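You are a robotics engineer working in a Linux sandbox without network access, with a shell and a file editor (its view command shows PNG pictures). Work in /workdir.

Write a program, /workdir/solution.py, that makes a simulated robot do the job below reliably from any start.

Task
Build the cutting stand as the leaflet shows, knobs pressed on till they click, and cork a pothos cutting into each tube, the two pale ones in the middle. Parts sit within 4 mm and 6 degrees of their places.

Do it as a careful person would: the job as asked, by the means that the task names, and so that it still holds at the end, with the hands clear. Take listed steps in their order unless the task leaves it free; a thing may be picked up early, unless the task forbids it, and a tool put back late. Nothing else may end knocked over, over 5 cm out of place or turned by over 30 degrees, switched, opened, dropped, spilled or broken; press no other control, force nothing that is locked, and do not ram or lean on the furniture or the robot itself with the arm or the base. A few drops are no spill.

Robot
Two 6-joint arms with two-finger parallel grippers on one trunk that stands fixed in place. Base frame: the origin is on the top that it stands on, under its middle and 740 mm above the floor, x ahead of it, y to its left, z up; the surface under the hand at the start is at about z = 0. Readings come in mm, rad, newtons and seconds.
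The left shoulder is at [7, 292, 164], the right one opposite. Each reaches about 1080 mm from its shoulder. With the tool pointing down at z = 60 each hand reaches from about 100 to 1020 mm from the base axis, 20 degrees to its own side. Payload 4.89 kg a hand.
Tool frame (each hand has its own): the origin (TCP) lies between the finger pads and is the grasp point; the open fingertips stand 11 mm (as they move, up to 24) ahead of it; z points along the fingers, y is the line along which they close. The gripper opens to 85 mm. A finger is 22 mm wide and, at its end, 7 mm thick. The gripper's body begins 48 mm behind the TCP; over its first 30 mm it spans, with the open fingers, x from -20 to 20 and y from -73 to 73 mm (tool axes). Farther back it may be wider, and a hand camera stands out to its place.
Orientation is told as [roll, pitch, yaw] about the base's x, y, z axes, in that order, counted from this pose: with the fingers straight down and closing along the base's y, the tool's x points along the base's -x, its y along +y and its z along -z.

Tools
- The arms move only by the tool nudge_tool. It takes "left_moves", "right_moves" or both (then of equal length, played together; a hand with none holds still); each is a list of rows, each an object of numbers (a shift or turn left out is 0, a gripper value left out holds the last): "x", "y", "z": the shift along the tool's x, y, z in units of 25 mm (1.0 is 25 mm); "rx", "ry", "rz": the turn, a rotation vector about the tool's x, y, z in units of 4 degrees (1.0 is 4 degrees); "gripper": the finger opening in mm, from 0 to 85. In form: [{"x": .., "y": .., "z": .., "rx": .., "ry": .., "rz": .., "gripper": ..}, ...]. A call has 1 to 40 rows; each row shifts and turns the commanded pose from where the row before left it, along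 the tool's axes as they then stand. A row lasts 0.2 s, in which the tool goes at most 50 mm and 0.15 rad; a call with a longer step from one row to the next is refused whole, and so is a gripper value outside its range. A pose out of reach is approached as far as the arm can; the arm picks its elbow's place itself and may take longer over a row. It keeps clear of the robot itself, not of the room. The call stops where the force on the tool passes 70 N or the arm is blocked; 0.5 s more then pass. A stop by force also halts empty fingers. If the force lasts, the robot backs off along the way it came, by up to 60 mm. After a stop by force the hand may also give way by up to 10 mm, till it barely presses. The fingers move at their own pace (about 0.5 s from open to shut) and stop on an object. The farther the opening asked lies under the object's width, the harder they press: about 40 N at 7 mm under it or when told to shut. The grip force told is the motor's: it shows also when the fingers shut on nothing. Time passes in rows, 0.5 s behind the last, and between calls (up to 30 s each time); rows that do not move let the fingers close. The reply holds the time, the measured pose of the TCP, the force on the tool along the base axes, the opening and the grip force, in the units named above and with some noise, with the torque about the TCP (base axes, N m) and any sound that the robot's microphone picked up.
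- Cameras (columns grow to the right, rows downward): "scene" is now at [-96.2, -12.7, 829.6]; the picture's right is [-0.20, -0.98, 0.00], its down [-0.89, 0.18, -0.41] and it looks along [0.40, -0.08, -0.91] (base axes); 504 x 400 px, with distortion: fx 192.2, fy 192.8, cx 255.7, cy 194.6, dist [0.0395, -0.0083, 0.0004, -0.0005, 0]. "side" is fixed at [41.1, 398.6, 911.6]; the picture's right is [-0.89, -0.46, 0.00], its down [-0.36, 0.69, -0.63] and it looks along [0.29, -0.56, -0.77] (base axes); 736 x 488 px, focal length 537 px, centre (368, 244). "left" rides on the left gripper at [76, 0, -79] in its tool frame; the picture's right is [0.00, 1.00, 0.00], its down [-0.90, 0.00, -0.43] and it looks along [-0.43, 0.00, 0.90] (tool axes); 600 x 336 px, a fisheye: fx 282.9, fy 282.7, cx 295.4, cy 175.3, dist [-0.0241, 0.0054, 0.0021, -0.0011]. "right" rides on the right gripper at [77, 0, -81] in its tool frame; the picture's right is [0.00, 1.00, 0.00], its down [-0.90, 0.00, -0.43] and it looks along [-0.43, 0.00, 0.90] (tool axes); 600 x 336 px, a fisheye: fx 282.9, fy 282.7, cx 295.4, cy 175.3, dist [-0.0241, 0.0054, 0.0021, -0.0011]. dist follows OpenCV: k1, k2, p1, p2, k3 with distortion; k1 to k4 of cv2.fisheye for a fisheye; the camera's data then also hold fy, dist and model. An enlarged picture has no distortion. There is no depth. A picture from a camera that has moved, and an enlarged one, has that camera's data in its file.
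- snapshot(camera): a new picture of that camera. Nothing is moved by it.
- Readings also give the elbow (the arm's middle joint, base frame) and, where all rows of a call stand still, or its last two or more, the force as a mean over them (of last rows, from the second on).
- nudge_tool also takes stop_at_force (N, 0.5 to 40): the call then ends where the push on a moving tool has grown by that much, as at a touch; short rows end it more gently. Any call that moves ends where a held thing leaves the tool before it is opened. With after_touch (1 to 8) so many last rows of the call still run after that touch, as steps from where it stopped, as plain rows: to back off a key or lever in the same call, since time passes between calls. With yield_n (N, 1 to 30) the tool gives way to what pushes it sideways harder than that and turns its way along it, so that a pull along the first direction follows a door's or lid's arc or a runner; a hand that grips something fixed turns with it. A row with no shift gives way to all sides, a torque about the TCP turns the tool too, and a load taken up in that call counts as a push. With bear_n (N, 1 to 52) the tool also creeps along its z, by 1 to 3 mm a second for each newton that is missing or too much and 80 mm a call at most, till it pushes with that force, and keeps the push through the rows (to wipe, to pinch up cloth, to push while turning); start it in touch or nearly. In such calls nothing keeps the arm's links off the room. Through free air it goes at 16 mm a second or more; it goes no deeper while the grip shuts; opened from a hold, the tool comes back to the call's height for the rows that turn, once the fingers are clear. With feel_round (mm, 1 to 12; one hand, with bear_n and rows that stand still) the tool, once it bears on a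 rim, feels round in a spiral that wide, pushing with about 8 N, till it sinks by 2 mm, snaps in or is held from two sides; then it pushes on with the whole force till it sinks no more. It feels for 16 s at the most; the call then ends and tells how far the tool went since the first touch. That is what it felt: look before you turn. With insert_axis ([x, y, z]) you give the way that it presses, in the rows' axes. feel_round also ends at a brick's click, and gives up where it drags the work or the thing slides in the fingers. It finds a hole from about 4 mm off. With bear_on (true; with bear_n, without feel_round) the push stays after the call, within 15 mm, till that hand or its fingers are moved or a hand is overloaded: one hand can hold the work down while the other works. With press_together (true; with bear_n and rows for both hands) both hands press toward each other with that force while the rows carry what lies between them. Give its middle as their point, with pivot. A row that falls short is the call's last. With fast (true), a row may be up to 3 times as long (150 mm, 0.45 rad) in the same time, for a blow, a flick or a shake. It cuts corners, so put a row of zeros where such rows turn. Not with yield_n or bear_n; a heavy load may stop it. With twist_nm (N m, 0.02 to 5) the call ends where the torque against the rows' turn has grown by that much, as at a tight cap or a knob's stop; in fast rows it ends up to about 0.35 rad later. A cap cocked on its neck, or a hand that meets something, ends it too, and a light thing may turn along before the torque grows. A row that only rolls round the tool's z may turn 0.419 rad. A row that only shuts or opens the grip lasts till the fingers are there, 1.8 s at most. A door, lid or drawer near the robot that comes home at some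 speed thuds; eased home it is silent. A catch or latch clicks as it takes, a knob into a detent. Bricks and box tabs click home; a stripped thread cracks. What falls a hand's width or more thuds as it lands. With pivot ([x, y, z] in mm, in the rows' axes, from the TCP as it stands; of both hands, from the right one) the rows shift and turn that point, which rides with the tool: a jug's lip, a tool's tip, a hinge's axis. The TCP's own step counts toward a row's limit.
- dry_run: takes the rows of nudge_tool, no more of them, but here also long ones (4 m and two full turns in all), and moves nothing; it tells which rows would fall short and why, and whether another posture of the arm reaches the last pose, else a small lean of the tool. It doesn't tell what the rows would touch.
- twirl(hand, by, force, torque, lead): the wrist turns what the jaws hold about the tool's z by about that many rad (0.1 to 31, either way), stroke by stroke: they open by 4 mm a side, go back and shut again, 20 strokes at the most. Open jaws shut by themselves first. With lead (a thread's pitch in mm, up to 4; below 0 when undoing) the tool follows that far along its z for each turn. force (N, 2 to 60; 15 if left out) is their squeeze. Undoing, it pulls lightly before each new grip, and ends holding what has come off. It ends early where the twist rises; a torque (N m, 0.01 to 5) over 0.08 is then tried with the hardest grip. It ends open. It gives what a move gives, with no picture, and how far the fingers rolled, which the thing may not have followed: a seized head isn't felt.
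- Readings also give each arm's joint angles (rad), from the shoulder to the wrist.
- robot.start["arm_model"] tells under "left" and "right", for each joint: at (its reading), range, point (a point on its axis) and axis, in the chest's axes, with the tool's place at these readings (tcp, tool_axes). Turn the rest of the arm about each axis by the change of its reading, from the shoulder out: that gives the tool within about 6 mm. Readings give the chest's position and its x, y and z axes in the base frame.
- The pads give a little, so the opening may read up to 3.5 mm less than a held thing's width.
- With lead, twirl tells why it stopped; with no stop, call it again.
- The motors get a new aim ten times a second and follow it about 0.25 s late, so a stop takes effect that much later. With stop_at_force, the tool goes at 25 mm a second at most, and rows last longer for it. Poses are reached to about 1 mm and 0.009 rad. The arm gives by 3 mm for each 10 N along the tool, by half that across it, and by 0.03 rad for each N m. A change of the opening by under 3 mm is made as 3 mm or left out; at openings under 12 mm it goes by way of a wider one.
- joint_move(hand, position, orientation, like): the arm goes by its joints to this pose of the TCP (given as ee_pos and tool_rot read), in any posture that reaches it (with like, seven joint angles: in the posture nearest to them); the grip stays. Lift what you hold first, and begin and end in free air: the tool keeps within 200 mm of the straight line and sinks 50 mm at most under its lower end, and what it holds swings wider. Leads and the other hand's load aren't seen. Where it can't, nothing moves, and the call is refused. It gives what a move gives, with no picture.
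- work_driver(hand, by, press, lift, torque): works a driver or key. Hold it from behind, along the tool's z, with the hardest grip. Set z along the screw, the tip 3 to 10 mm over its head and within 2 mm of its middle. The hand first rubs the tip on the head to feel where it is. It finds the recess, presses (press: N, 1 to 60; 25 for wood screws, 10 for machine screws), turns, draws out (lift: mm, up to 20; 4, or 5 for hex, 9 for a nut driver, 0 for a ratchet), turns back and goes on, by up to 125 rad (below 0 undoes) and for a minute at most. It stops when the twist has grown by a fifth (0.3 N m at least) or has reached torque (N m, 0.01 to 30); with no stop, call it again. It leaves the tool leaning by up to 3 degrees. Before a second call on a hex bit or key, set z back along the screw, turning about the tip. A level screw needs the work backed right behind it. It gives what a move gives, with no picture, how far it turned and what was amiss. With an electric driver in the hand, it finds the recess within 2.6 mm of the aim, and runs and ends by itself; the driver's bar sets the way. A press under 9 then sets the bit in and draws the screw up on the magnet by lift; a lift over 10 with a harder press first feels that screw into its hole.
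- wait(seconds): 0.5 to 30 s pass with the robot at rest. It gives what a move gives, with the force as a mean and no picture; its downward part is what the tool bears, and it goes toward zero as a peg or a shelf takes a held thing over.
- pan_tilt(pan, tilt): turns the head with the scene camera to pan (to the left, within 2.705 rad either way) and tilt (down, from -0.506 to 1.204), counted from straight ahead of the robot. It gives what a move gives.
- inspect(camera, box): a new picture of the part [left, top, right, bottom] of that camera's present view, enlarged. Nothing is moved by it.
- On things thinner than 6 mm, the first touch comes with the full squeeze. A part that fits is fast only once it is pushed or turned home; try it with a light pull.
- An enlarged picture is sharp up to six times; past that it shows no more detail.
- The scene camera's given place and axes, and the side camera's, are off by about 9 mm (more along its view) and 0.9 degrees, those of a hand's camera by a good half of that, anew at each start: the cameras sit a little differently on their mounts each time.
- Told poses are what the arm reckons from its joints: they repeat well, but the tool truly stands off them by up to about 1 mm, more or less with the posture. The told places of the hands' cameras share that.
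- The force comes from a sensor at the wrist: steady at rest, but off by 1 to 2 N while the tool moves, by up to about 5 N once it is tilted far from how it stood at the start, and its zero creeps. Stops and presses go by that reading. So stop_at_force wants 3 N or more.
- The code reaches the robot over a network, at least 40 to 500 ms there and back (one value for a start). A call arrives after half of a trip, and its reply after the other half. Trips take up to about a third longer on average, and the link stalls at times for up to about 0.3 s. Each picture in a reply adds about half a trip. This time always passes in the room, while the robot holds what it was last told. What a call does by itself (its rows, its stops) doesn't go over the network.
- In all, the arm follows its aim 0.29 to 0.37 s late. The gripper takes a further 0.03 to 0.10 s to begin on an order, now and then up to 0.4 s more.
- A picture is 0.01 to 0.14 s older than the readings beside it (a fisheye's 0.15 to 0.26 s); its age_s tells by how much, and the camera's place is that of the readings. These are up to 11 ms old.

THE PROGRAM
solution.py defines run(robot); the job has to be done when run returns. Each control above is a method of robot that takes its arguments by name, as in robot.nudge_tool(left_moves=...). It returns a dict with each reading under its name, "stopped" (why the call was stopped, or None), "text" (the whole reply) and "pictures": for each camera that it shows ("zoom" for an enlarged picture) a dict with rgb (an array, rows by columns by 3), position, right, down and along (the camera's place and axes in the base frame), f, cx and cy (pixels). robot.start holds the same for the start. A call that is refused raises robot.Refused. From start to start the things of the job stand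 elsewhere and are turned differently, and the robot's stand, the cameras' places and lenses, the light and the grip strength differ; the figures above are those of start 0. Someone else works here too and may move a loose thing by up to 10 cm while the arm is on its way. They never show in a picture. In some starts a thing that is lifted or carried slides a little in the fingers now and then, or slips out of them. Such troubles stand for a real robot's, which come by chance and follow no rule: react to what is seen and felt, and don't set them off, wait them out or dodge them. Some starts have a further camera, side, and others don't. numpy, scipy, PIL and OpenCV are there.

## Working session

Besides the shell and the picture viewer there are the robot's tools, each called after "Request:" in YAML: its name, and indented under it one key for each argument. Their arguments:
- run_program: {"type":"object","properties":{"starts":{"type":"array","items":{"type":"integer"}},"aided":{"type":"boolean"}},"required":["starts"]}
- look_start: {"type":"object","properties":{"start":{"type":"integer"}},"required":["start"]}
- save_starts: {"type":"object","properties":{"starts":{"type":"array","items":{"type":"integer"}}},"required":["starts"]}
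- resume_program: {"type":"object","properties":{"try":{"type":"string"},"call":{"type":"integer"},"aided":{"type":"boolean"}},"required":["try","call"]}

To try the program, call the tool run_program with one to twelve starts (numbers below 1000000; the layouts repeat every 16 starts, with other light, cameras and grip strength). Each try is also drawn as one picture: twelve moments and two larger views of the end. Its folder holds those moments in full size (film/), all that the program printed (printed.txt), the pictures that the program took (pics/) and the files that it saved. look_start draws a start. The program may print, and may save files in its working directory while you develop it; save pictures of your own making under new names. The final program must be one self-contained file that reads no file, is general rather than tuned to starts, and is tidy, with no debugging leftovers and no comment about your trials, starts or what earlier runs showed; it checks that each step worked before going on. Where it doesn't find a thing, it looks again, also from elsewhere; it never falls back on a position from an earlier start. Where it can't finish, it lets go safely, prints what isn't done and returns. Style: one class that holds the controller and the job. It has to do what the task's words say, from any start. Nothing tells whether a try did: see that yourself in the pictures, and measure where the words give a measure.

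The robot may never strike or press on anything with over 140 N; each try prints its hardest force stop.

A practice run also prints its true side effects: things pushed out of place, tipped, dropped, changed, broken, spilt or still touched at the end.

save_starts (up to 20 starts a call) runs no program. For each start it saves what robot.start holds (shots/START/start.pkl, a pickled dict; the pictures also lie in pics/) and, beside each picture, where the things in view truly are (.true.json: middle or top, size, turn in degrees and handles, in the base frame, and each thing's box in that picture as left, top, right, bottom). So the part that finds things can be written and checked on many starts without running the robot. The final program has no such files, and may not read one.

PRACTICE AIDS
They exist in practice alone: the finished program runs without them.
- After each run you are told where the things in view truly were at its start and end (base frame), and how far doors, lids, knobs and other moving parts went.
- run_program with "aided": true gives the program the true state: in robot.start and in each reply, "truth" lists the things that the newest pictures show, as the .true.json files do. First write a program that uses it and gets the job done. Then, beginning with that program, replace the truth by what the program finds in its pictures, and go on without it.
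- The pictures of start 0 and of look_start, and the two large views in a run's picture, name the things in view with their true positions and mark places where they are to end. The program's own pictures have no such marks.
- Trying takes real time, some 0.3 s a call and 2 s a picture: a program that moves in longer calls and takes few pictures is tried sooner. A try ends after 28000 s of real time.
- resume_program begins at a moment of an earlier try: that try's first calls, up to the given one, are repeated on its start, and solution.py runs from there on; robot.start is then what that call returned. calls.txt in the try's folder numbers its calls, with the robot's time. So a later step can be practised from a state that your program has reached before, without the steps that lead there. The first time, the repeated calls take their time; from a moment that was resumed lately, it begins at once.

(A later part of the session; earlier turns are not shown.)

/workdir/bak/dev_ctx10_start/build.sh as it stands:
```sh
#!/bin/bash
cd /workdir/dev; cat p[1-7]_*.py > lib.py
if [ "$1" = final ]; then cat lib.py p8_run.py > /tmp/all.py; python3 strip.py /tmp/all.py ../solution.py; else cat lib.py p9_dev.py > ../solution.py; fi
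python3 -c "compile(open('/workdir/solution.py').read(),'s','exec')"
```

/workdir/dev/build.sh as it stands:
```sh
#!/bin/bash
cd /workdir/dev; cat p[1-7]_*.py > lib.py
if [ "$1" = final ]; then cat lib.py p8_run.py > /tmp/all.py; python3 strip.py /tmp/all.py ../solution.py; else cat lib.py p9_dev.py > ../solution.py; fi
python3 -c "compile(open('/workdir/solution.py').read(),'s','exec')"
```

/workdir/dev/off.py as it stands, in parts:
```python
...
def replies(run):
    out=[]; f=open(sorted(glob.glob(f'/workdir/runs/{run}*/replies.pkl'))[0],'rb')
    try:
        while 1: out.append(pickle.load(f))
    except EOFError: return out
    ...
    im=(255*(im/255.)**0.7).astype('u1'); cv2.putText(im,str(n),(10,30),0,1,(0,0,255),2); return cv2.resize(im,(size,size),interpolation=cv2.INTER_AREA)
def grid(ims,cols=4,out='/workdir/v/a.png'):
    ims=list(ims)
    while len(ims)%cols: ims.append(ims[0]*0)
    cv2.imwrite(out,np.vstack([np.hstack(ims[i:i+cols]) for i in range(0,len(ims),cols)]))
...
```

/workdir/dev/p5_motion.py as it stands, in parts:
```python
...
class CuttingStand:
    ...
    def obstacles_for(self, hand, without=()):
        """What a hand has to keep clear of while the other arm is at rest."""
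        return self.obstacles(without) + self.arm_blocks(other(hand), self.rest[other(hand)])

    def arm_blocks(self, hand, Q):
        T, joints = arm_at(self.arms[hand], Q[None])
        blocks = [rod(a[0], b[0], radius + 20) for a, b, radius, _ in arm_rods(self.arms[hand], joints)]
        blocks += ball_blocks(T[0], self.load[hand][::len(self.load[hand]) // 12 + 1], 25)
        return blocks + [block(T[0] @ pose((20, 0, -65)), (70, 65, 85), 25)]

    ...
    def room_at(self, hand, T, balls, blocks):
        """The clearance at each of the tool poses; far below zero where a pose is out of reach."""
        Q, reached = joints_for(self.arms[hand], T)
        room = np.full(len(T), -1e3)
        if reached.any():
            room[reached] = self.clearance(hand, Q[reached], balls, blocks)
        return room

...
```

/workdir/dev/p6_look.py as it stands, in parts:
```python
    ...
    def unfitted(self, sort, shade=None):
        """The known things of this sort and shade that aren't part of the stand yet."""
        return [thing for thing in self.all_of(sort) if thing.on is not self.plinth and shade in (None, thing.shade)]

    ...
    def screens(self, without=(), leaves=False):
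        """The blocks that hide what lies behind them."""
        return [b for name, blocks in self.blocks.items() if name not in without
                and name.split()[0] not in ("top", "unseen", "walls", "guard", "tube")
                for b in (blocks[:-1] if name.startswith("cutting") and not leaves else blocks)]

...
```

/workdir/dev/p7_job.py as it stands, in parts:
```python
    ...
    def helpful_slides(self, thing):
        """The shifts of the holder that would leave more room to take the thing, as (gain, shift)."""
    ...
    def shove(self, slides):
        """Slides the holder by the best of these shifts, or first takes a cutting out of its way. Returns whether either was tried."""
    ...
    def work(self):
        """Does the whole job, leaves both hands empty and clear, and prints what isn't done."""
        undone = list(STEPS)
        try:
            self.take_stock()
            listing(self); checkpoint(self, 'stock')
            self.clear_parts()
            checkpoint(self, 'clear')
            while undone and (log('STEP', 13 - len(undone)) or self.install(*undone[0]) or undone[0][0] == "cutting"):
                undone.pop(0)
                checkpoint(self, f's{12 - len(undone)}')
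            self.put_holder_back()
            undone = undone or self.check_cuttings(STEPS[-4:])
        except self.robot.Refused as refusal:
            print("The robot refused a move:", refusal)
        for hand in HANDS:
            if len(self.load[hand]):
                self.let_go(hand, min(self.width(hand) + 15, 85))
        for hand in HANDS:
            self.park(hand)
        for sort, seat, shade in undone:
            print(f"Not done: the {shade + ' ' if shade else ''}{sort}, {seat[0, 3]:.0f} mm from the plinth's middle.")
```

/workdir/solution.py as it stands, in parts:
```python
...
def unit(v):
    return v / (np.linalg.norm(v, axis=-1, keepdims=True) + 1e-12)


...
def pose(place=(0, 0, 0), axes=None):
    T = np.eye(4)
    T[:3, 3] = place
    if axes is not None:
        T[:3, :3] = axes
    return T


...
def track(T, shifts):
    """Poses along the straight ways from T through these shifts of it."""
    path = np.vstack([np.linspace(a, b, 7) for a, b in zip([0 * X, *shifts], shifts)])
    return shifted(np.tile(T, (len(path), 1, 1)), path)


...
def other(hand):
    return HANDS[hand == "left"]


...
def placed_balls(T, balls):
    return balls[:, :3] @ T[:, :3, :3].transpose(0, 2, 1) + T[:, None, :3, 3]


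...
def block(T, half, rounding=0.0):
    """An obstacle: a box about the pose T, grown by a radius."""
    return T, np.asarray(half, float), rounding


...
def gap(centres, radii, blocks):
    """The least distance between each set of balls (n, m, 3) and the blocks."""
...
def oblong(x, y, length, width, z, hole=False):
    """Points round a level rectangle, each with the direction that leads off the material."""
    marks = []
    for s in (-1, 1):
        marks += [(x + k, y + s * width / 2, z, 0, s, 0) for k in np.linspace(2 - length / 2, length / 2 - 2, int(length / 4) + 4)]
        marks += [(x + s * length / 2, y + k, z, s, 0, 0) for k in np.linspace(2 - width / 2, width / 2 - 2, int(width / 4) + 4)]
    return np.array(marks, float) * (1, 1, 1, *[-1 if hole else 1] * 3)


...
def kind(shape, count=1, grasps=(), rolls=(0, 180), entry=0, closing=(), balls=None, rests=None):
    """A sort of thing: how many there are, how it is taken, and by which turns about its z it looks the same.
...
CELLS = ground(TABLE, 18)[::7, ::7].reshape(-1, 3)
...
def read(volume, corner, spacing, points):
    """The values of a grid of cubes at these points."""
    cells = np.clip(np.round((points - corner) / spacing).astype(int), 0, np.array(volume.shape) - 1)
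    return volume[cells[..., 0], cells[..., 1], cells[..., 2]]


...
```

```bash
cd /workdir && grep -n "long" dev/lint.py; awk 'length>130{print FILENAME": "FNR": "length}' solution.py | wc -l; awk 'length>120' solution.py | wc -l;  awk 'length>130{print FNR": "$0}' solution.py; cat dev/strip.py; cat dev/p8_run.py; ls runs/042_start39; head -20 runs/042_start39/calls.txt
```

```text
18:print('long lines',sum(len(l)>130 for l in src.split('\n')),'lines',src.count('\n'))
18
74
493:         marks += [(x + k, y + s * width / 2, z, 0, s, 0) for k in np.linspace(2 - length / 2, length / 2 - 2, int(length / 4) + 4)]
607:     return steps.min(0) * 0.7 + steps.max(0) * 0.3, uv, across, seen & (abs(T[:3, 2] @ unit(points.mean(0) - view.told[:3, 3])) < 0.93)
783:     return [block(T @ sheet, (1, 210, 153), 4), block(T @ pose((170, 0, 132)), (20, 60, 132)), block(T @ pose(95 * X), (95, 210, 4))]
801:                                     opening=width + 2 * spare, cost=cost + far_camera * (side < 0) + 0.3 * (spare < 8), seats=True))
870:     for way in grasp_set(width, rolls, tilt, height * Z, half - 2.5 - 11 * abs(np.cos(np.radians(tilt))), 0.8 + 0.3 * (half < 10))])
1082:         score = np.sqrt(np.maximum(read(glass, corner, spacing, middle + way[:, None] * np.arange(-66, 67, 11)[:, None]), 0)).mean(1)
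1446:         return next((stand for stand, mouth in mouths if T[2, 2] > 0.4 and np.linalg.norm(stem - mouth[:3, 3], axis=1).min() < 14), None)
1490:         screens, seen = self.screens(without, True) + self.arm_blocks(other(hand), self.rest[other(hand)])[:7], np.zeros(len(poses))
1593:         need = self.unseen + 0.01 + sum(100 * np.exp(-np.linalg.norm(CELLS - place, axis=1) / 120) for place in self.last_seen[sort])
1740:             ways = [(self.seat_ease(hand, thing, way, seat) - way.cost, way) for way in thing.kind.grasps if way.seats and way.cost < 1.25]
1773:         return self.room_at(option.hand, track(option.take, shifts), balls, self.obstacles_for(option.hand, [thing.name, "top", *riders])).min() > 0
1828:                  if thing.sort != "cutting" or unit(thing.T[:3, 3] - aim) @ way > -0.3 or abs((aim - thing.T[:3, 3]) @ thing.T[:3, 2]) < 10]
1857:             if not slides or gap(placed_balls(track(home, [slide])[1:], holder.kind.balls), holder.kind.balls[:, 3], solid).min() > 4:
1872:         waiting = [b for sort in ("upright", "rail", "knob", "cutting") for part in self.unfitted(sort) for b in self.blocks[part.name]]
1933:         """Slides the holder by the best of these shifts, or first takes a cutting out of its way. Returns whether either was tried."""
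2067:         """Lowers the held thing till the tool is at put, and may feel round on a rim that it meets. Returns whether it is home."""
2187:             if (3 < at[:2].max() or at[2] > 35) and at[:2].max() < 80 and self.holder.tries < 4 and self.shove(self.helpful_slides(thing)):
2209:             return [cutting for cutting in self.cuttings_near(self.blocks[thing.name], 20) if cutting is not thing and cutting.tries < 4]
# removes the dev statements from the concatenated source: strip.py IN OUT
import ast,sys
src=open(sys.argv[1]).read().replace("log('STEP', 13 - len(undone)) or ","")
src='\n'.join(l for l in src.split('\n') if "log('  HOLD0'" not in l)
def dev(s):
    if isinstance(s,ast.If) and not s.orelse: return all(map(dev,s.body))
    return isinstance(s,ast.Expr) and isinstance(s.value,ast.Call) and getattr(s.value.func,'id','') in('log','save_views','listing','checkpoint')
drop,keep=set(),set()
def walk(body):
    for s in body:
        if dev(s): drop.update(range(s.lineno,s.end_lineno+1)); continue
        keep.add(s.lineno)
        for f in('body','orelse','handlers','finalbody'):
            if isinstance(getattr(s,f,None),list): walk(getattr(s,f))
walk(ast.parse(src).body); assert not drop&keep, drop&keep
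out='\n'.join(l for i,l in enumerate(src.split('\n'),1) if i not in drop); ast.parse(out)
for w in('log(',' fmt(','robot.n)','robot.n,','checkpoint','save_views','pickle','open('): assert w not in out.replace('np.log(',''),w
open(sys.argv[2],'w').write(out)


def run(robot):
    CuttingStand(robot).work()
calls.txt
ck_clear.pkl
ck_s0.pkl
ck_s1.pkl
ck_s2.pkl
ck_s3.pkl
ck_stock.pkl
film
film.png
log.txt
pics
printed.txt
replies.pkl
solution.py
views_survey.pkl
1 2.6 s nudge_tool
2 6.2 s nudge_tool
3 6.3 s inspect
4 10.2 s nudge_tool
5 10.4 s inspect
6 13.8 s nudge_tool
7 14.0 s inspect
8 16.9 s nudge_tool
9 17.1 s inspect
10 20.7 s nudge_tool
11 20.9 s inspect
12 27.0 s nudge_tool
13 27.2 s inspect
14 31.1 s nudge_tool
15 34.6 s nudge_tool
16 34.8 s inspect
17 37.4 s nudge_tool
18 37.6 s inspect
19 40.7 s nudge_tool
20 40.9 s inspect
```

```bash
cd /workdir && cp solution.py /tmp/before.py && cat > /tmp/wrap.py <<'EOF'
import glob,re
subs=[
("        marks += [(x + k, y + s * width / 2, z, 0, s, 0) for k in np.linspace(2 - length / 2, length / 2 - 2, int(length / 4) + 4)]",
 "        marks += [(x + k, y + s * width / 2, z, 0, s, 0)\n                  for k in np.linspace(2 - length / 2, length / 2 - 2, int(length / 4) + 4)]"),
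("        marks += [(x + s * length / 2, y + k, z, s, 0, 0) for k in np.linspace(2 - width / 2, width / 2 - 2, int(width / 4) + 4)]",
 "        marks += [(x + s * length / 2, y + k, z, s, 0, 0)\n                  for k in np.linspace(2 - width / 2, width / 2 - 2, int(width / 4) + 4)]"),
("    return steps.min(0) * 0.7 + steps.max(0) * 0.3, uv, across, seen & (abs(T[:3, 2] @ unit(points.mean(0) - view.told[:3, 3])) < 0.93)",
 "    return (steps.min(0) * 0.7 + steps.max(0) * 0.3, uv, across,\n            seen & (abs(T[:3, 2] @ unit(points.mean(0) - view.told[:3, 3])) < 0.93))"),
("block(T @ pose((170, 0, 132)), (20, 60, 132)), block(T @ pose(95 * X), (95, 210, 4))]",
 "block(T @ pose((170, 0, 132)), (20, 60, 132)),\n            block(T @ pose(95 * X), (95, 210, 4))]"),
("+ 0.3 * (spare < 8), seats=True))","+ 0.3 * (spare < 8),\n                                    seats=True))"),
("half - 2.5 - 11 * abs(np.cos(np.radians(tilt))), 0.8 + 0.3 * (half < 10))])",
 "half - 2.5 - 11 * abs(np.cos(np.radians(tilt))),\n                         0.8 + 0.3 * (half < 10))])"),
("        score = np.sqrt(np.maximum(read(glass, corner, spacing, middle + way[:, None] * np.arange(-66, 67, 11)[:, None]), 0)).mean(1)",
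 "        along = read(glass, corner, spacing, middle + way[:, None] * np.arange(-66, 67, 11)[:, None])\n        score = np.sqrt(np.maximum(along, 0)).mean(1)"),
("for stand, mouth in mouths if T[2, 2] > 0.4 and","for stand, mouth in mouths\n                     if T[2, 2] > 0.4 and"),
("        screens, seen = self.screens(without, True) + self.arm_blocks(other(hand), self.rest[other(hand)])[:7], np.zeros(len(poses))",
 "        screens = self.screens(without, True) + self.arm_blocks(other(hand), self.rest[other(hand)])[:7]\n        seen = np.zeros(len(poses))"),
("np.linalg.norm(CELLS - place, axis=1) / 120) for place in self.last_seen[sort])",
 "np.linalg.norm(CELLS - place, axis=1) / 120)\n                                        for place in self.last_seen[sort])"),
("- way.cost, way) for way in thing.kind.grasps if way.seats and way.cost < 1.25]",
 "- way.cost, way)\n                    for way in thing.kind.grasps if way.seats and way.cost < 1.25]"),
("        return self.room_at(option.hand, track(option.take, shifts), balls, self.obstacles_for(option.hand, [thing.name, \"top\", *riders])).min() > 0",
 "        blocks = self.obstacles_for(option.hand, [thing.name, \"top\", *riders])\n        return self.room_at(option.hand, track(option.take, shifts), balls, blocks).min() > 0"),
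("@ way > -0.3 or abs((aim - thing.T[:3, 3]) @ thing.T[:3, 2]) < 10]","@ way > -0.3\n                 or abs((aim - thing.T[:3, 3]) @ thing.T[:3, 2]) < 10]"),
("            if not slides or gap(placed_balls(track(home, [slide])[1:], holder.kind.balls), holder.kind.balls[:, 3], solid).min() > 4:",
 "            swept = placed_balls(track(home, [slide])[1:], holder.kind.balls)\n            if not slides or gap(swept, holder.kind.balls[:, 3], solid).min() > 4:"),
("\"knob\", \"cutting\") for part in self.unfitted(sort) for b in self.blocks[part.name]]","\"knob\", \"cutting\")\n                   for part in self.unfitted(sort) for b in self.blocks[part.name]]"),
("Slides the holder by the best of these shifts, or first takes a cutting out of its way. Returns whether either was tried.",
 "Slides the holder by the best of these shifts, or first clears its way. Returns whether either was tried."),
("Lowers the held thing till the tool is at put, and may feel round on a rim that it meets. Returns whether it is home.",
 "Lowers the held thing till the tool is at put; it may feel round on a rim. Returns whether it is home."),
("            if (3 < at[:2].max() or at[2] > 35) and at[:2].max() < 80 and self.holder.tries < 4 and self.shove(self.helpful_slides(thing)):",
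 "            beside_holder = (3 < at[:2].max() or at[2] > 35) and at[:2].max() < 80\n            if beside_holder and self.holder.tries < 4 and self.shove(self.helpful_slides(thing)):"),
("self.blocks[thing.name], 20) if cutting is not thing and cutting.tries < 4]","self.blocks[thing.name], 20)\n                    if cutting is not thing and cutting.tries < 4]"),
("        except self.robot.Refused as refusal:\n            print(\"The robot refused a move:\", refusal)",
 "        except (self.robot.Refused, ArithmeticError, LookupError, ValueError) as trouble:\n            print(\"The job was broken off:\", trouble)"),
]
files=sorted(glob.glob('dev/p[1-7]_*.py'))
for a,b in subs:
    n=0
    for f in files:
        s=open(f).read()
        if a in s:
            n+=s.count(a); open(f,'w').write(s.replace(a,b))
    if n!=1: print('COUNT',n,a[:70])
EOF
python /tmp/wrap.py; tail -4 dev/p5_motion.py | cat -A | cut -c1-80; head -4 dev/p6_look.py | cat -A | cut -c1-80; head -3 dev/p7_job.py | cat -A | cut -c1-80; cat dev/p9_dev.py | head -80
```

```text
        """Takes the arm to its posture of rest, if it isn't there yet."""$
        rest = arm_at(self.arms[hand], self.rest[hand][None])[0][0]$
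        return apart(rest, self.aim[hand])[0] < 5 or self.travel(hand, rest, alo
$
$
    # ------------------------------------------------------------ what is where
$
    def add(self, sort, T, shade=None, on=None):$
$
    # ------------------------------------------------------------ planning$
$


# ---------------------------------------------------------------- DEV ONLY
import pickle, sys, time, os, json, traceback
LOG = None
def log(*a):
    LOG.write(' '.join(map(str, a)) + '\n'); LOG.flush()
def fmt(T):
    if T is None: return 'None'
    return '(%.1f %.1f %.1f|z %.2f %.2f %.2f|yaw %.1f)' % (*T[:3, 3], *T[:3, 2], yaw_of(T))
class Rec:
    chaos = None
    def __init__(s, robot, n0):
        s.r, s.n, s.start, s.Refused, s.out = robot, n0, robot.start, robot.Refused, open('replies.pkl', 'wb')
    def __getattr__(s, name):
        def call(**k):
            if name == 'nudge_tool' and s.chaos: s.chaos(k)
            rep = getattr(s.r, name)(**k); s.n += 1
            pickle.dump((s.n, name, k, rep), s.out); s.out.flush()
            if name == 'nudge_tool':
                h = 'left' if 'left_moves' in k else 'right'
                o = {a: b for a, b in k.items() if 'moves' not in a}
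                if o or rep['stopped'] or 'sound' in rep['text'] or 'click' in rep['text'] or 'gripper' in k[h + '_moves'][0] and len(k[h + '_moves']) == 1:
                    extra = [l for l in rep['text'].split('\n') if not l.startswith(('left_', 'right_', 'time_s', 'chest', 'head pan')) and 'joints allow' not in l]
                    log(f'   #{s.n}', h[0], len(k[h + '_moves']), o, rep[h + '_ee_pos'], 'F', rep[h + '_wrist_force'], 'w', rep[h + '_grip_width'], rep[h + '_finger_force'], ' / '.join(extra).replace("the force on the tool changed by as much as was asked; the commanded pose now lies on the row's line, as far along as the tool got", 'FORCE')[:330])
            return rep
        return call
def save_views(views, tag):
    pickle.dump([SimpleNamespace(**{**v.__dict__, 'rgb': v.rgb.astype('f2'), 'maps': {}}) for v in views], open(f'views_{tag}.pkl', 'wb'))
def load_views(path):
    V = pickle.load(open(path, 'rb'))
    for v in V: v.rgb = v.rgb.astype('f4')
    return V
def listing(job):
    for t in job.things:
        if t.sort != 'tube': log('  *', t.name, t.shade or '', fmt(t.T), t.on.name if t.on else '')
def checkpoint(job, tag):
    pickle.dump((job.robot.n, {k: (next(v) if k == 'numbers' else v) for k, v in job.__dict__.items() if k != 'robot' and not callable(v)}), open(f'ck_{tag}.pkl', 'wb'))
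    log('CHECKPOINT', tag, 'call', job.robot.n, 't', job.state['time_s'])
def restore(path, robot):
    n, d = pickle.load(open(path, 'rb'))
    job = CuttingStand.__new__(CuttingStand); job.__dict__.update(d); job.robot = robot(n)
    job.__dict__.setdefault('bumps', {h: [] for h in HANDS}); job.__dict__.setdefault('lost', []); job.__dict__.setdefault('holder_shift', np.zeros(3))
    job.last_seen = {k: v if isinstance(v := job.last_seen.get(k, []), list) else [v] for k in KINDS}
    job.blocks.setdefault('guard', guard_blocks(job.arms.values()))
    job.numbers = itertools.count(job.numbers)
    for t in job.things: t.kind = KINDS[t.sort]
    return job
def run(robot):
    global LOG
    LOG = open('log.txt', 'w'); t0 = time.time()
    env = dict(globals()); env['robot'] = robot
    try:
        exec(compile(open('/workdir/dev/script.py').read(), 'script', 'exec'), env)
    except Exception:
        log(traceback.format_exc()); print(traceback.format_exc()[-900:])
    log('real', round(time.time() - t0))
def chaos(job, todo):
    # todo: {sort: [fraction of the travel at which the fingers open for a moment, or None, ...]}
    def hook(k):
        h = 'left' if 'left_moves' in k else 'right'; rows = k[h + '_moves']
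        held = [t for t in job.things if t.T is None]
        if len(k) == 1 and len(rows) > 7 and len(job.load[h]) and held and todo.get(held[0].sort):
            f = todo[held[0].sort].pop(0)
            if f is not None:
                i = int(f * (len(rows) - 5)); log('  CHAOS', held[0].name, i, len(rows))
                rows[i]['gripper'] = job.width(h) + 12; rows[i + 4]['gripper'] = job.opening[h]
    job.robot.chaos = hook
def go_on(job, done):
    # runs work() from a checkpoint after so many steps
    job.take_stock = lambda: None
    if done >= 0: job.clear_parts = lambda: None
    left = [max(done, 0)]; install = job.install
    def skip(*step):
        left[0] -= 1
        return left[0] >= 0 or install(*step)
    job.install = skip
    job.work()
```

```bash
cd /workdir && sed -i '$ d' dev/p5_motion.py && dev/build.sh final && python - <<'EOF'
import ast,difflib
a=ast.unparse(ast.parse(open('/tmp/before.py').read())).split('\n'); b=ast.unparse(ast.parse(open('/workdir/solution.py').read())).split('\n')
for l in difflib.unified_diff(a,b,lineterm='',n=0):
    if not l.startswith('@@'): print(l[:200])
EOF
python dev/lint.py solution.py | tail -4; awk 'length>130' solution.py; grep -n -B3 -A1 "what is where" solution.py; cp solution.py bak/final_v1.py
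```

```text
--- 
+++ 
-        score = np.sqrt(np.maximum(read(glass, corner, spacing, middle + way[:, None] * np.arange(-66, 67, 11)[:, None]), 0)).mean(1)
+        along = read(glass, corner, spacing, middle + way[:, None] * np.arange(-66, 67, 11)[:, None])
+        score = np.sqrt(np.maximum(along, 0)).mean(1)
-        screens, seen = (self.screens(without, True) + self.arm_blocks(other(hand), self.rest[other(hand)])[:7], np.zeros(len(poses)))
+        screens = self.screens(without, True) + self.arm_blocks(other(hand), self.rest[other(hand)])[:7]
+        seen = np.zeros(len(poses))
-        return self.room_at(option.hand, track(option.take, shifts), balls, self.obstacles_for(option.hand, [thing.name, 'top', *riders])).min() > 0
+        blocks = self.obstacles_for(option.hand, [thing.name, 'top', *riders])
+        return self.room_at(option.hand, track(option.take, shifts), balls, blocks).min() > 0
-            if not slides or gap(placed_balls(track(home, [slide])[1:], holder.kind.balls), holder.kind.balls[:, 3], solid).min() > 4:
+            swept = placed_balls(track(home, [slide])[1:], holder.kind.balls)
+            if not slides or gap(swept, holder.kind.balls[:, 3], solid).min() > 4:
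-        """Slides the holder by the best of these shifts, or first takes a cutting out of its way. Returns whether either was tried."""
+        """Slides the holder by the best of these shifts, or first clears its way. Returns whether either was tried."""
-        """Lowers the held thing till the tool is at put, and may feel round on a rim that it meets. Returns whether it is home."""
+        """Lowers the held thing till the tool is at put; it may feel round on a rim. Returns whether it is home."""
-            if (3 < at[:2].max() or at[2] > 35) and at[:2].max() < 80 and (self.holder.tries < 4) and self.shove(self.helpful_slides(thing)):
+            beside_holder = (3 < at[:2].max() or at[2] > 35) and at[:2].max() < 80
+            if beside_holder and self.holder.tries < 4 and self.shove(self.helpful_slides(thing)):
-        except self.robot.Refused as refusal:
-            print('The robot refused a move:', refusal)
+        except (self.robot.Refused, ArithmeticError, LookupError, ValueError) as trouble:
+            print('The job was broken off:', trouble)
unknown attrs set()
unused methods/attrs {'work'}
unused globals ['run']
long lines 0 lines 2323
1400-        rest = arm_at(self.arms[hand], self.rest[hand][None])[0][0]
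1401-        return apart(rest, self.aim[hand])[0] < 5 or self.travel(hand, rest, alone=False)
1402-
1403:    # ------------------------------------------------------------ what is where
1404-
```

Request:
run_program:
  starts: [103,110,113]

```text
start 103: the program ran to its end; ended at 3031 s after 995 calls; force stops 0; side effects: cs cutting rack tipped; cs cutting2 broken; picture: runs/043_start103/film.png
truly, at the start (base frame, mm): stand plinth middle [335.0, 19.0, 14.0], turned -87.0 degrees; wooden upright middle [467.0, 133.0, 9.0], turned 87.0 degrees; wooden upright middle [467.0, -56.0, 9.0], turned -96.0 degrees; tube rail middle [168.0, 72.0, 8.0], turned 102.0 degrees; glass tube middle [304.0, 277.0, 79.0], turned 93.0 degrees; glass tube middle [360.0, 280.0, 79.0], turned 93.0 degrees; glass tube middle [416.0, 283.0, 79.0], turned 93.0 degrees; glass tube middle [472.0, 286.0, 79.0], turned 93.0 degrees; dark pothos cutting middle [123.0, 87.0, 19.0], turned -114.0 degrees; pale pothos cutting middle [201.0, -110.0, 28.0], turned -103.0 degrees; pale pothos cutting middle [404.0, -233.0, 101.0], turned -156.0 degrees; dark pothos cutting middle [448.0, -341.0, 14.0], turned 128.0 degrees; brass knob middle [186.0, 358.0, 12.0], turned 96.0 degrees; brass knob middle [240.0, 355.0, 12.0], turned -135.0 degrees; cutting stand leaflet middle [624.0, 34.0, 133.0], turned -91.0 degrees; spacer batten middle [382.0, 530.0, 10.0], turned 180.0 degrees
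truly, at the end (base frame, mm): stand plinth middle [335.0, 19.0, 14.0], turned -87.0 degrees; wooden upright middle [344.0, -136.0, 76.0], turned -87.0 degrees; wooden upright middle [326.0, 174.0, 76.0], turned 93.0 degrees; tube rail middle [335.0, 20.0, 121.0], turned 93.0 degrees; glass tube middle [339.0, -79.0, 83.0], turned 48.0 degrees; glass tube middle [336.0, -13.0, 83.0], turned 48.0 degrees; glass tube middle [333.0, 53.0, 83.0], turned 64.0 degrees; glass tube middle [329.0, 118.0, 83.0], turned 63.0 degrees; dark pothos cutting middle [340.0, -79.0, 159.0], turned 143.0 degrees; pale pothos cutting middle [329.0, 49.0, 154.0], turned -135.0 degrees; pale pothos cutting middle [395.0, -165.0, 18.0], turned 172.0 degrees; dark pothos cutting middle [329.0, 118.0, 159.0], turned 130.0 degrees; brass knob middle [326.0, 174.0, 140.0], turned 69.0 degrees; brass knob middle [344.0, -136.0, 140.0], turned 153.0 degrees
Not done: the pale cutting, -33 mm from the plinth's middle.

start 110: the program ran to its end; ended at 1382 s after 526 calls; force stops 0; side effects: none; picture: runs/043_start110/film.png
truly, at the start (base frame, mm): stand plinth middle [304.0, 103.0, 14.0], turned 89.0 degrees; wooden upright middle [417.0, 169.0, 9.0], turned 89.0 degrees; wooden upright middle [409.0, -47.0, 9.0], turned -139.0 degrees; tube rail middle [136.0, 94.0, 8.0], turned -81.0 degrees; glass tube middle [252.0, 343.0, 79.0], turned 105.0 degrees; glass tube middle [306.0, 357.0, 79.0], turned 105.0 degrees; glass tube middle [360.0, 372.0, 79.0], turned 105.0 degrees; glass tube middle [414.0, 386.0, 79.0], turned 105.0 degrees; dark pothos cutting middle [189.0, -20.0, 32.0], turned 122.0 degrees; pale pothos cutting middle [174.0, -268.0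, 11.0], turned 78.0 degrees; pale pothos cutting middle [420.0, -157.0, 9.0], turned 83.0 degrees; dark pothos cutting middle [271.0, -310.0, 14.0], turned -85.0 degrees; brass knob middle [146.0, 309.0, 12.0], turned -103.0 degrees; brass knob middle [-60.0, 310.0, 12.0], turned -149.0 degrees; cutting stand leaflet middle [569.0, 53.0, 133.0], turned -85.0 degrees; tube holder middle [333.0, 365.0, 21.0], turned -75.0 degrees
truly, at the end (base frame, mm): stand plinth middle [304.0, 103.0, 14.0], turned 89.0 degrees; wooden upright middle [303.0, -51.0, 76.0], turned -91.0 degrees; wooden upright middle [306.0, 258.0, 76.0], turned 90.0 degrees; tube rail middle [304.0, 103.0, 121.0], turned -90.0 degrees; glass tube middle [303.0, 4.0, 83.0], turned 45.0 degrees; glass tube middle [303.0, 70.0, 83.0], turned 45.0 degrees; glass tube middle [305.0, 136.0, 83.0], turned 60.0 degrees; glass tube middle [304.0, 202.0, 83.0], turned 75.0 degrees; dark pothos cutting middle [304.0, 203.0, 159.0], turned -70.0 degrees; pale pothos cutting middle [301.0, 76.0, 154.0], turned 107.0 degrees; pale pothos cutting middle [308.0, 132.0, 154.0], turned -41.0 degrees; dark pothos cutting middle [303.0, 4.0, 159.0], turned 119.0 degrees; brass knob middle [306.0, 258.0, 140.0], turned -103.0 degrees; brass knob middle [303.0, -51.0, 140.0], turned -104.0 degrees

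start 113: the program ran to its end; ended at 1500 s after 573 calls; force stops 0; side effects: none; picture: runs/043_start113/film.png
truly, at the start (base frame, mm): stand plinth middle [360.0, -61.0, 14.0], turned -88.0 degrees; wooden upright middle [457.0, 76.0, 9.0], turned 94.0 degrees; wooden upright middle [458.0, -173.0, 9.0], turned -101.0 degrees; tube rail middle [229.0, -70.0, 8.0], turned -89.0 degrees; glass tube middle [209.0, 183.0, 79.0], turned 90.0 degrees; glass tube middle [265.0, 183.0, 79.0], turned 90.0 degrees; glass tube middle [321.0, 184.0, 79.0], turned 90.0 degrees; glass tube middle [377.0, 184.0, 79.0], turned 90.0 degrees; dark pothos cutting middle [303.0, -261.0, 15.0], turned 82.0 degrees; pale pothos cutting middle [224.0, -372.0, 19.0], turned 24.0 degrees; pale pothos cutting middle [456.0, -321.0, 101.0], turned -172.0 degrees; dark pothos cutting middle [568.0, -301.0, 14.0], turned -131.0 degrees; brass knob middle [101.0, 106.0, 12.0], turned 169.0 degrees; brass knob middle [156.0, 42.0, 12.0], turned 129.0 degrees; cutting stand leaflet middle [630.0, -38.0, 133.0], turned -90.0 degrees; cutting holder middle [354.0, -320.0, 51.0], turned -90.0 degrees
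truly, at the end (base frame, mm): stand plinth middle [360.0, -61.0, 14.0], turned -88.0 degrees; wooden upright middle [355.0, 94.0, 76.0], turned 92.0 degrees; wooden upright middle [365.0, -216.0, 76.0], turned -88.0 degrees; tube rail middle [360.0, -61.0, 121.0], turned -88.0 degrees; glass tube middle [363.0, -159.0, 83.0], turned 62.0 degrees; glass tube middle [360.0, -94.0, 83.0], turned 62.0 degrees; glass tube middle [358.0, -28.0, 83.0], turned 77.0 degrees; glass tube middle [356.0, 38.0, 83.0], turned 77.0 degrees; dark pothos cutting middle [356.0, 38.0, 159.0], turned 128.0 degrees; pale pothos cutting middle [356.0, -98.0, 154.0], turned -136.0 degrees; pale pothos cutting middle [356.0, -33.0, 154.0], turned -113.0 degrees; dark pothos cutting middle [363.0, -160.0, 159.0], turned -142.0 degrees; brass knob middle [355.0, 94.0, 140.0], turned -157.0 degrees; brass knob middle [365.0, -216.0, 140.0], turned 87.0 degrees
```

View /workdir/runs/043_start103/film.png

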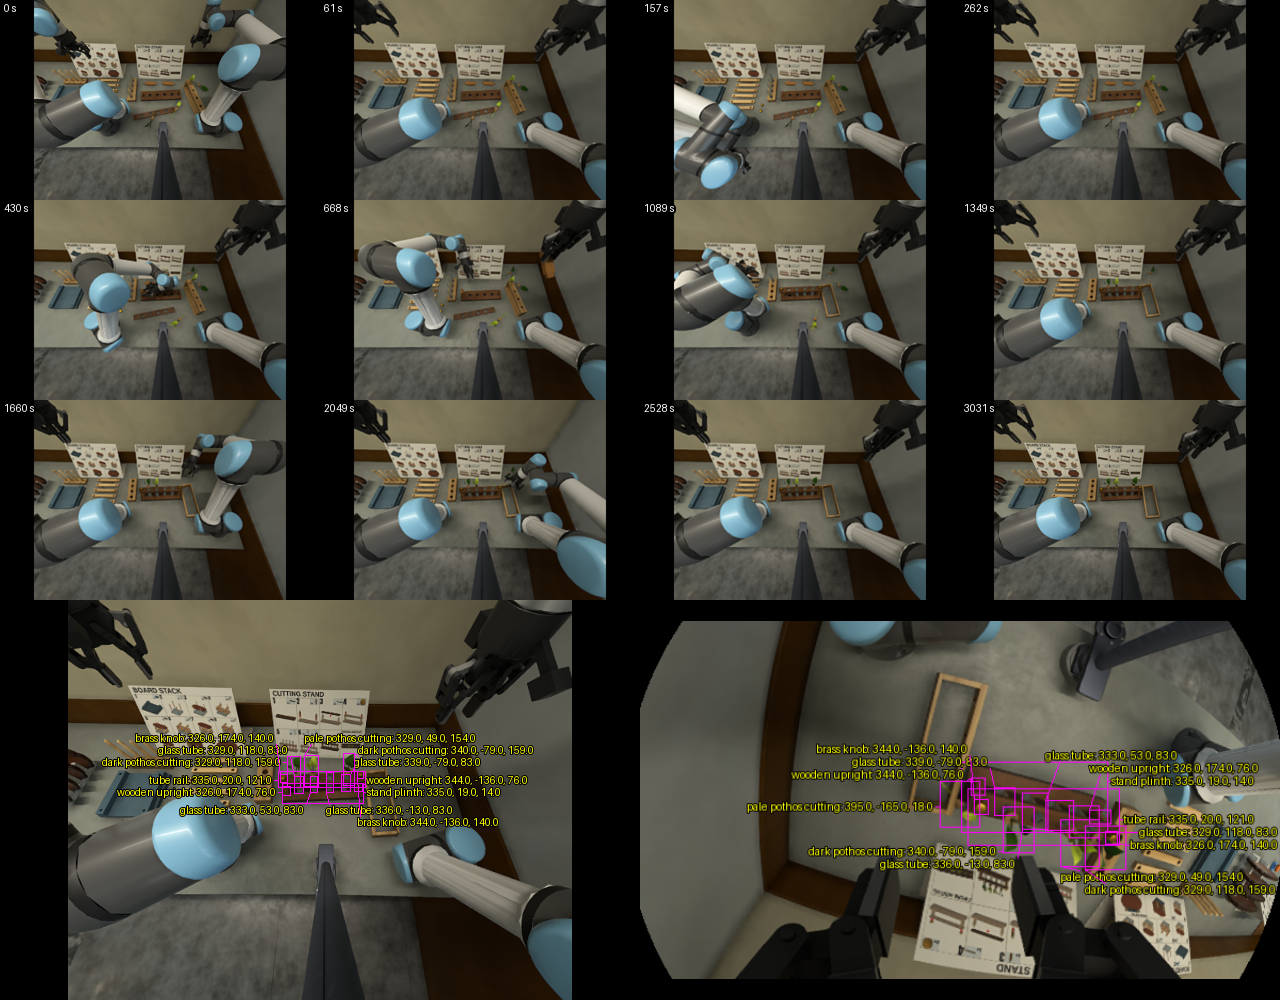

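```bash
cd /workdir; ls runs/043_start103 runs/043_start103/film; ls runs/043_start103/pics | wc -l; cat runs/043_start103/printed.txt; ls runs/043_start103/pics | head -5; cat runs/043_start103/pics/$(ls runs/043_start103/pics | grep json | sed -n 5p)
```

```text
runs/043_start103:
calls.txt
film
film.png
pics
printed.txt
solution.py

runs/043_start103/film:
00_0s.png
01_61s.png
02_157s.png
03_262s.png
04_430s.png
05_668s.png
06_1089s.png
07_1349s.png
08_1660s.png
09_2049s.png
10_2528s.png
11_3031s.png
614
Not done: the pale cutting, -33 mm from the plinth's middle.
000_left.json
000_left.png
000_right.json
000_right.png
000_scene.json
{"position": [229.0, -329.6, 519.8], "right": [-0.4999, 0.8661, -0.0028], "down": [0.8661, 0.4999, 0.0025], "along": [0.0035, -0.0011, -1.0], "f": 374.1, "cx": 300.9, "cy": 324.7, "age_s": 0.219}
```

```bash
cd /workdir && awk '$2>640 && $2<1100' runs/043_start103/calls.txt | awk '{printf "%s:%s%s ", $1,$2,substr($4,1,1)} END{print ""}'; grep -v -E "^[0-9]+ [0-9.]+ s (nudge_tool|inspect)$" runs/043_start103/calls.txt | head; ls runs/043_start103/pics | grep png | tr '\n' ' ' | cut -c1-1500; cat dev/pics.py
```

```text
233:640.6n 234:658.0n 235:658.9n 236:663.9n 237:668.1n 238:668.2i 239:670.0n 240:674.1n 241:674.2i 242:682.0n 243:686.4n 244:689.2n 245:690.3n 246:691.9n 247:695.4n 248:695.5i 249:699.2n 250:699.3i 251:701.9n 252:705.6n 253:705.7i 254:708.9n 255:710.7n 256:712.5n 257:718.4n 258:718.5i 259:720.0n 260:720.9n 261:722.5n 262:723.6n 263:728.6n 264:732.6n 265:732.7i 266:736.6n 267:736.7i 268:741.8n 269:746.6n 270:746.7i 271:752.5n 272:752.6i 273:762.3n 274:763.3n 275:763.4i 276:769.3n 277:770.3n 278:771.3n 279:773.0n 280:781.3n 281:782.6n 282:783.8n 283:785.3n 284:785.4i 285:795.6n 286:799.5n 287:799.6i 288:803.1n 289:803.2i 290:806.8n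 291:811.1n 292:811.2i 293:814.2n 294:816.3n 295:818.1n 296:820.6n 297:820.7i 298:822.5n 299:823.5n 300:828.0n 301:829.1n 302:830.7n 303:830.8i 304:838.4n 305:838.5i 306:844.4n 307:844.5i 308:850.4n 309:850.5i 310:853.0n 311:856.6n 312:856.7i 313:859.8n 314:861.6n 315:863.4n 316:867.9n 317:868.0i 318:869.5n 319:870.4n 320:873.2n 321:874.4n 322:876.0n 323:877.1n 324:879.1n 325:881.5n 326:884.8n 327:886.0n 328:887.5n 329:888.9n 330:897.8n 331:897.9i 332:902.3n 333:902.4i 334:906.9n 335:907.0i 336:909.5n 337:912.9n 338:913.0i 339:916.1n 340:917.9n 341:919.7n 342:922.6n 343:922.7i 344:924.1n 345:925.1n 346:927.8n 347:929.0n 348:930.5n 349:931.7n 350:934.5n 351:937.0n 352:939.6n 353:940.7n 354:942.3n 355:943.6n 356:948.6n 357:948.7i 358:952.8n 359:952.9i 360:956.2n 361:961.5n 362:961.6i 363:964.7n 364:965.8n 365:967.6n 366:971.5n 367:971.6i 368:973.1n 369:974.1n 370:980.2n 371:981.4n 372:983.0n 373:984.2n 374:985.7n 375:988.1n 376:989.5n 377:995.7n 378:995.8i 379:999.6n 380:999.8i 381:1002.9n 382:1006.4n 383:1006.5i 384:1009.5n 385:1010.7n 386:1012.5n 387:1015.6n 388:1015.7i 389:1017.2n 390:1018.1n 391:1024.3n 392:1025.5n 393:1027.0n 394:1028.2n 395:1029.8n 396:1032.2n 397:1033.6n 398:1039.6n 399:1039.7i 400:1043.6n 401:1043.7i 402:1046.6n 403:1052.7n 404:1052.8i 405:1055.8n 406:1057.0n 407:1058.8n 408:1061.6n 409:1061.7i 410:1063.2n 411:1064.2n 412:1070.2n 413:1071.4n 414:1073.0n 415:1074.2n 416:1075.7n 417:1078.2n 418:1079.5n 419:1085.1n 420:1085.2i 421:1088.8n 422:1088.9i 423:1092.0n 424:1098.4n 425:1098.5i 
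000_left.png 000_right.png 000_scene.png 000_side.png 004_zoom.png 006_zoom.png 009_zoom.png 011_zoom.png 014_zoom.png 017_zoom.png 021_zoom.png 023_zoom.png 026_zoom.png 028_zoom.png 031_zoom.png 035_zoom.png 038_zoom.png 040_zoom.png 043_zoom.png 045_zoom.png 048_zoom.png 050_zoom.png 053_zoom.png 057_zoom.png 059_zoom.png 062_zoom.png 064_zoom.png 067_zoom.png 069_zoom.png 072_zoom.png 074_zoom.png 077_zoom.png 081_zoom.png 083_zoom.png 085_zoom.png 089_zoom.png 091_zoom.png 094_zoom.png 097_zoom.png 1000_zoom.png 1005_zoom.png 100_zoom.png 1010_zoom.png 1012_zoom.png 1014_zoom.png 1018_zoom.png 1025_zoom.png 1027_zoom.png 1029_zoom.png 102_zoom.png 1032_zoom.png 1038_zoom.png 1040_zoom.png 1042_zoom.png 1046_zoom.png 1052_zoom.png 1054_zoom.png 1056_zoom.png 1059_zoom.png 105_zoom.png 107_zoom.png 109_zoom.png 112_zoom.png 114_zoom.png 116_zoom.png 120_zoom.png 122_zoom.png 124_zoom.png 127_zoom.png 129_zoom.png 131_zoom.png 134_zoom.png 149_zoom.png 152_zoom.png 154_zoom.png 158_zoom.png 172_zoom.png 174_zoom.png 178_zoom.png 183_zoom.png 190_zoom.png 192_zoom.png 194_zoom.png 199_zoom.png 209_zoom.png 211_zoom.png 214_zoom.png 220_zoom.png 222_zoom.png 225_zoom.png 230_zoom.png 238_zoom.png 240_zoom.png 243_zoom.png 246_zoom.png 248_zoom.png 258_zoom.png 260_zoom.png 263_zoom.png 265_zoom.png 268_zoom.png 278_zoom.png 281_zoom.png 288_zoom.png 290_zoom.png 294_zoom.png 299_zoom.png 306_zoom.png 308_zoom.png 312_zoom.png 314_zoom.png 317_zoom.png 326_zoom.png 330_zoom.pn
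exec(open('/workdir/dev/off.py').read())
R=replies(sys.argv[1]); s=[]
for a in sys.argv[2:]:
    lo,hi=(a.split('-')*2)[:2] if '-' in a else (a,a); s+=shots(R,int(lo),int(hi))
print(s); s=s[:12]
grid([pic(R,n,400 if len(s)>6 else 500) for n in s],4 if len(s)>6 else 3)
```

```bash
cd /workdir && cat > dev/mont.py <<'EOF'
# mont.py RUN lo hi [size] : montage of the zoom pictures of a final-build run, by CALL number
import sys,os,re,json,numpy as np,cv2
run,lo,hi=sys.argv[1],int(sys.argv[2]),int(sys.argv[3]); size=int(sys.argv[4]) if len(sys.argv)>4 else 300
d=f'/workdir/runs/{run}'
calls=[l.split() for l in open(d+'/calls.txt')]
ins=[(int(c[0]),c[1]) for c in calls if c[3]=='inspect']
files=sorted((int(f.split('_')[0]),f) for f in os.listdir(d+'/pics') if f.endswith('zoom.png'))
assert len(ins)==len(files),(len(ins),len(files))
ims=[]
for (n,t),(k,f) in zip(ins,files):
    if lo<=n<=hi:
        im=cv2.resize(cv2.imread(f'{d}/pics/{f}'),(size,size),interpolation=cv2.INTER_AREA); j=json.load(open(f'{d}/pics/{f[:-3]}json'))
        cv2.putText(im,f'#{n} {t}s {f[:-9]}',(3,14),0,.45,(0,255,255),1); cv2.putText(im,str(np.round(j["position"]).astype(int)),(3,size-5),0,.45,(0,255,255),1); ims.append(im)
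cols=max(1,1500//size)
while len(ims)%cols: ims.append(0*ims[0])
cv2.imwrite('/workdir/v/a.png',np.vstack([np.hstack(ims[i:i+cols]) for i in range(0,len(ims),cols)])); print(len(ims))
EOF
python dev/mont.py 043_start103 230 345 300
```

```text
30
```

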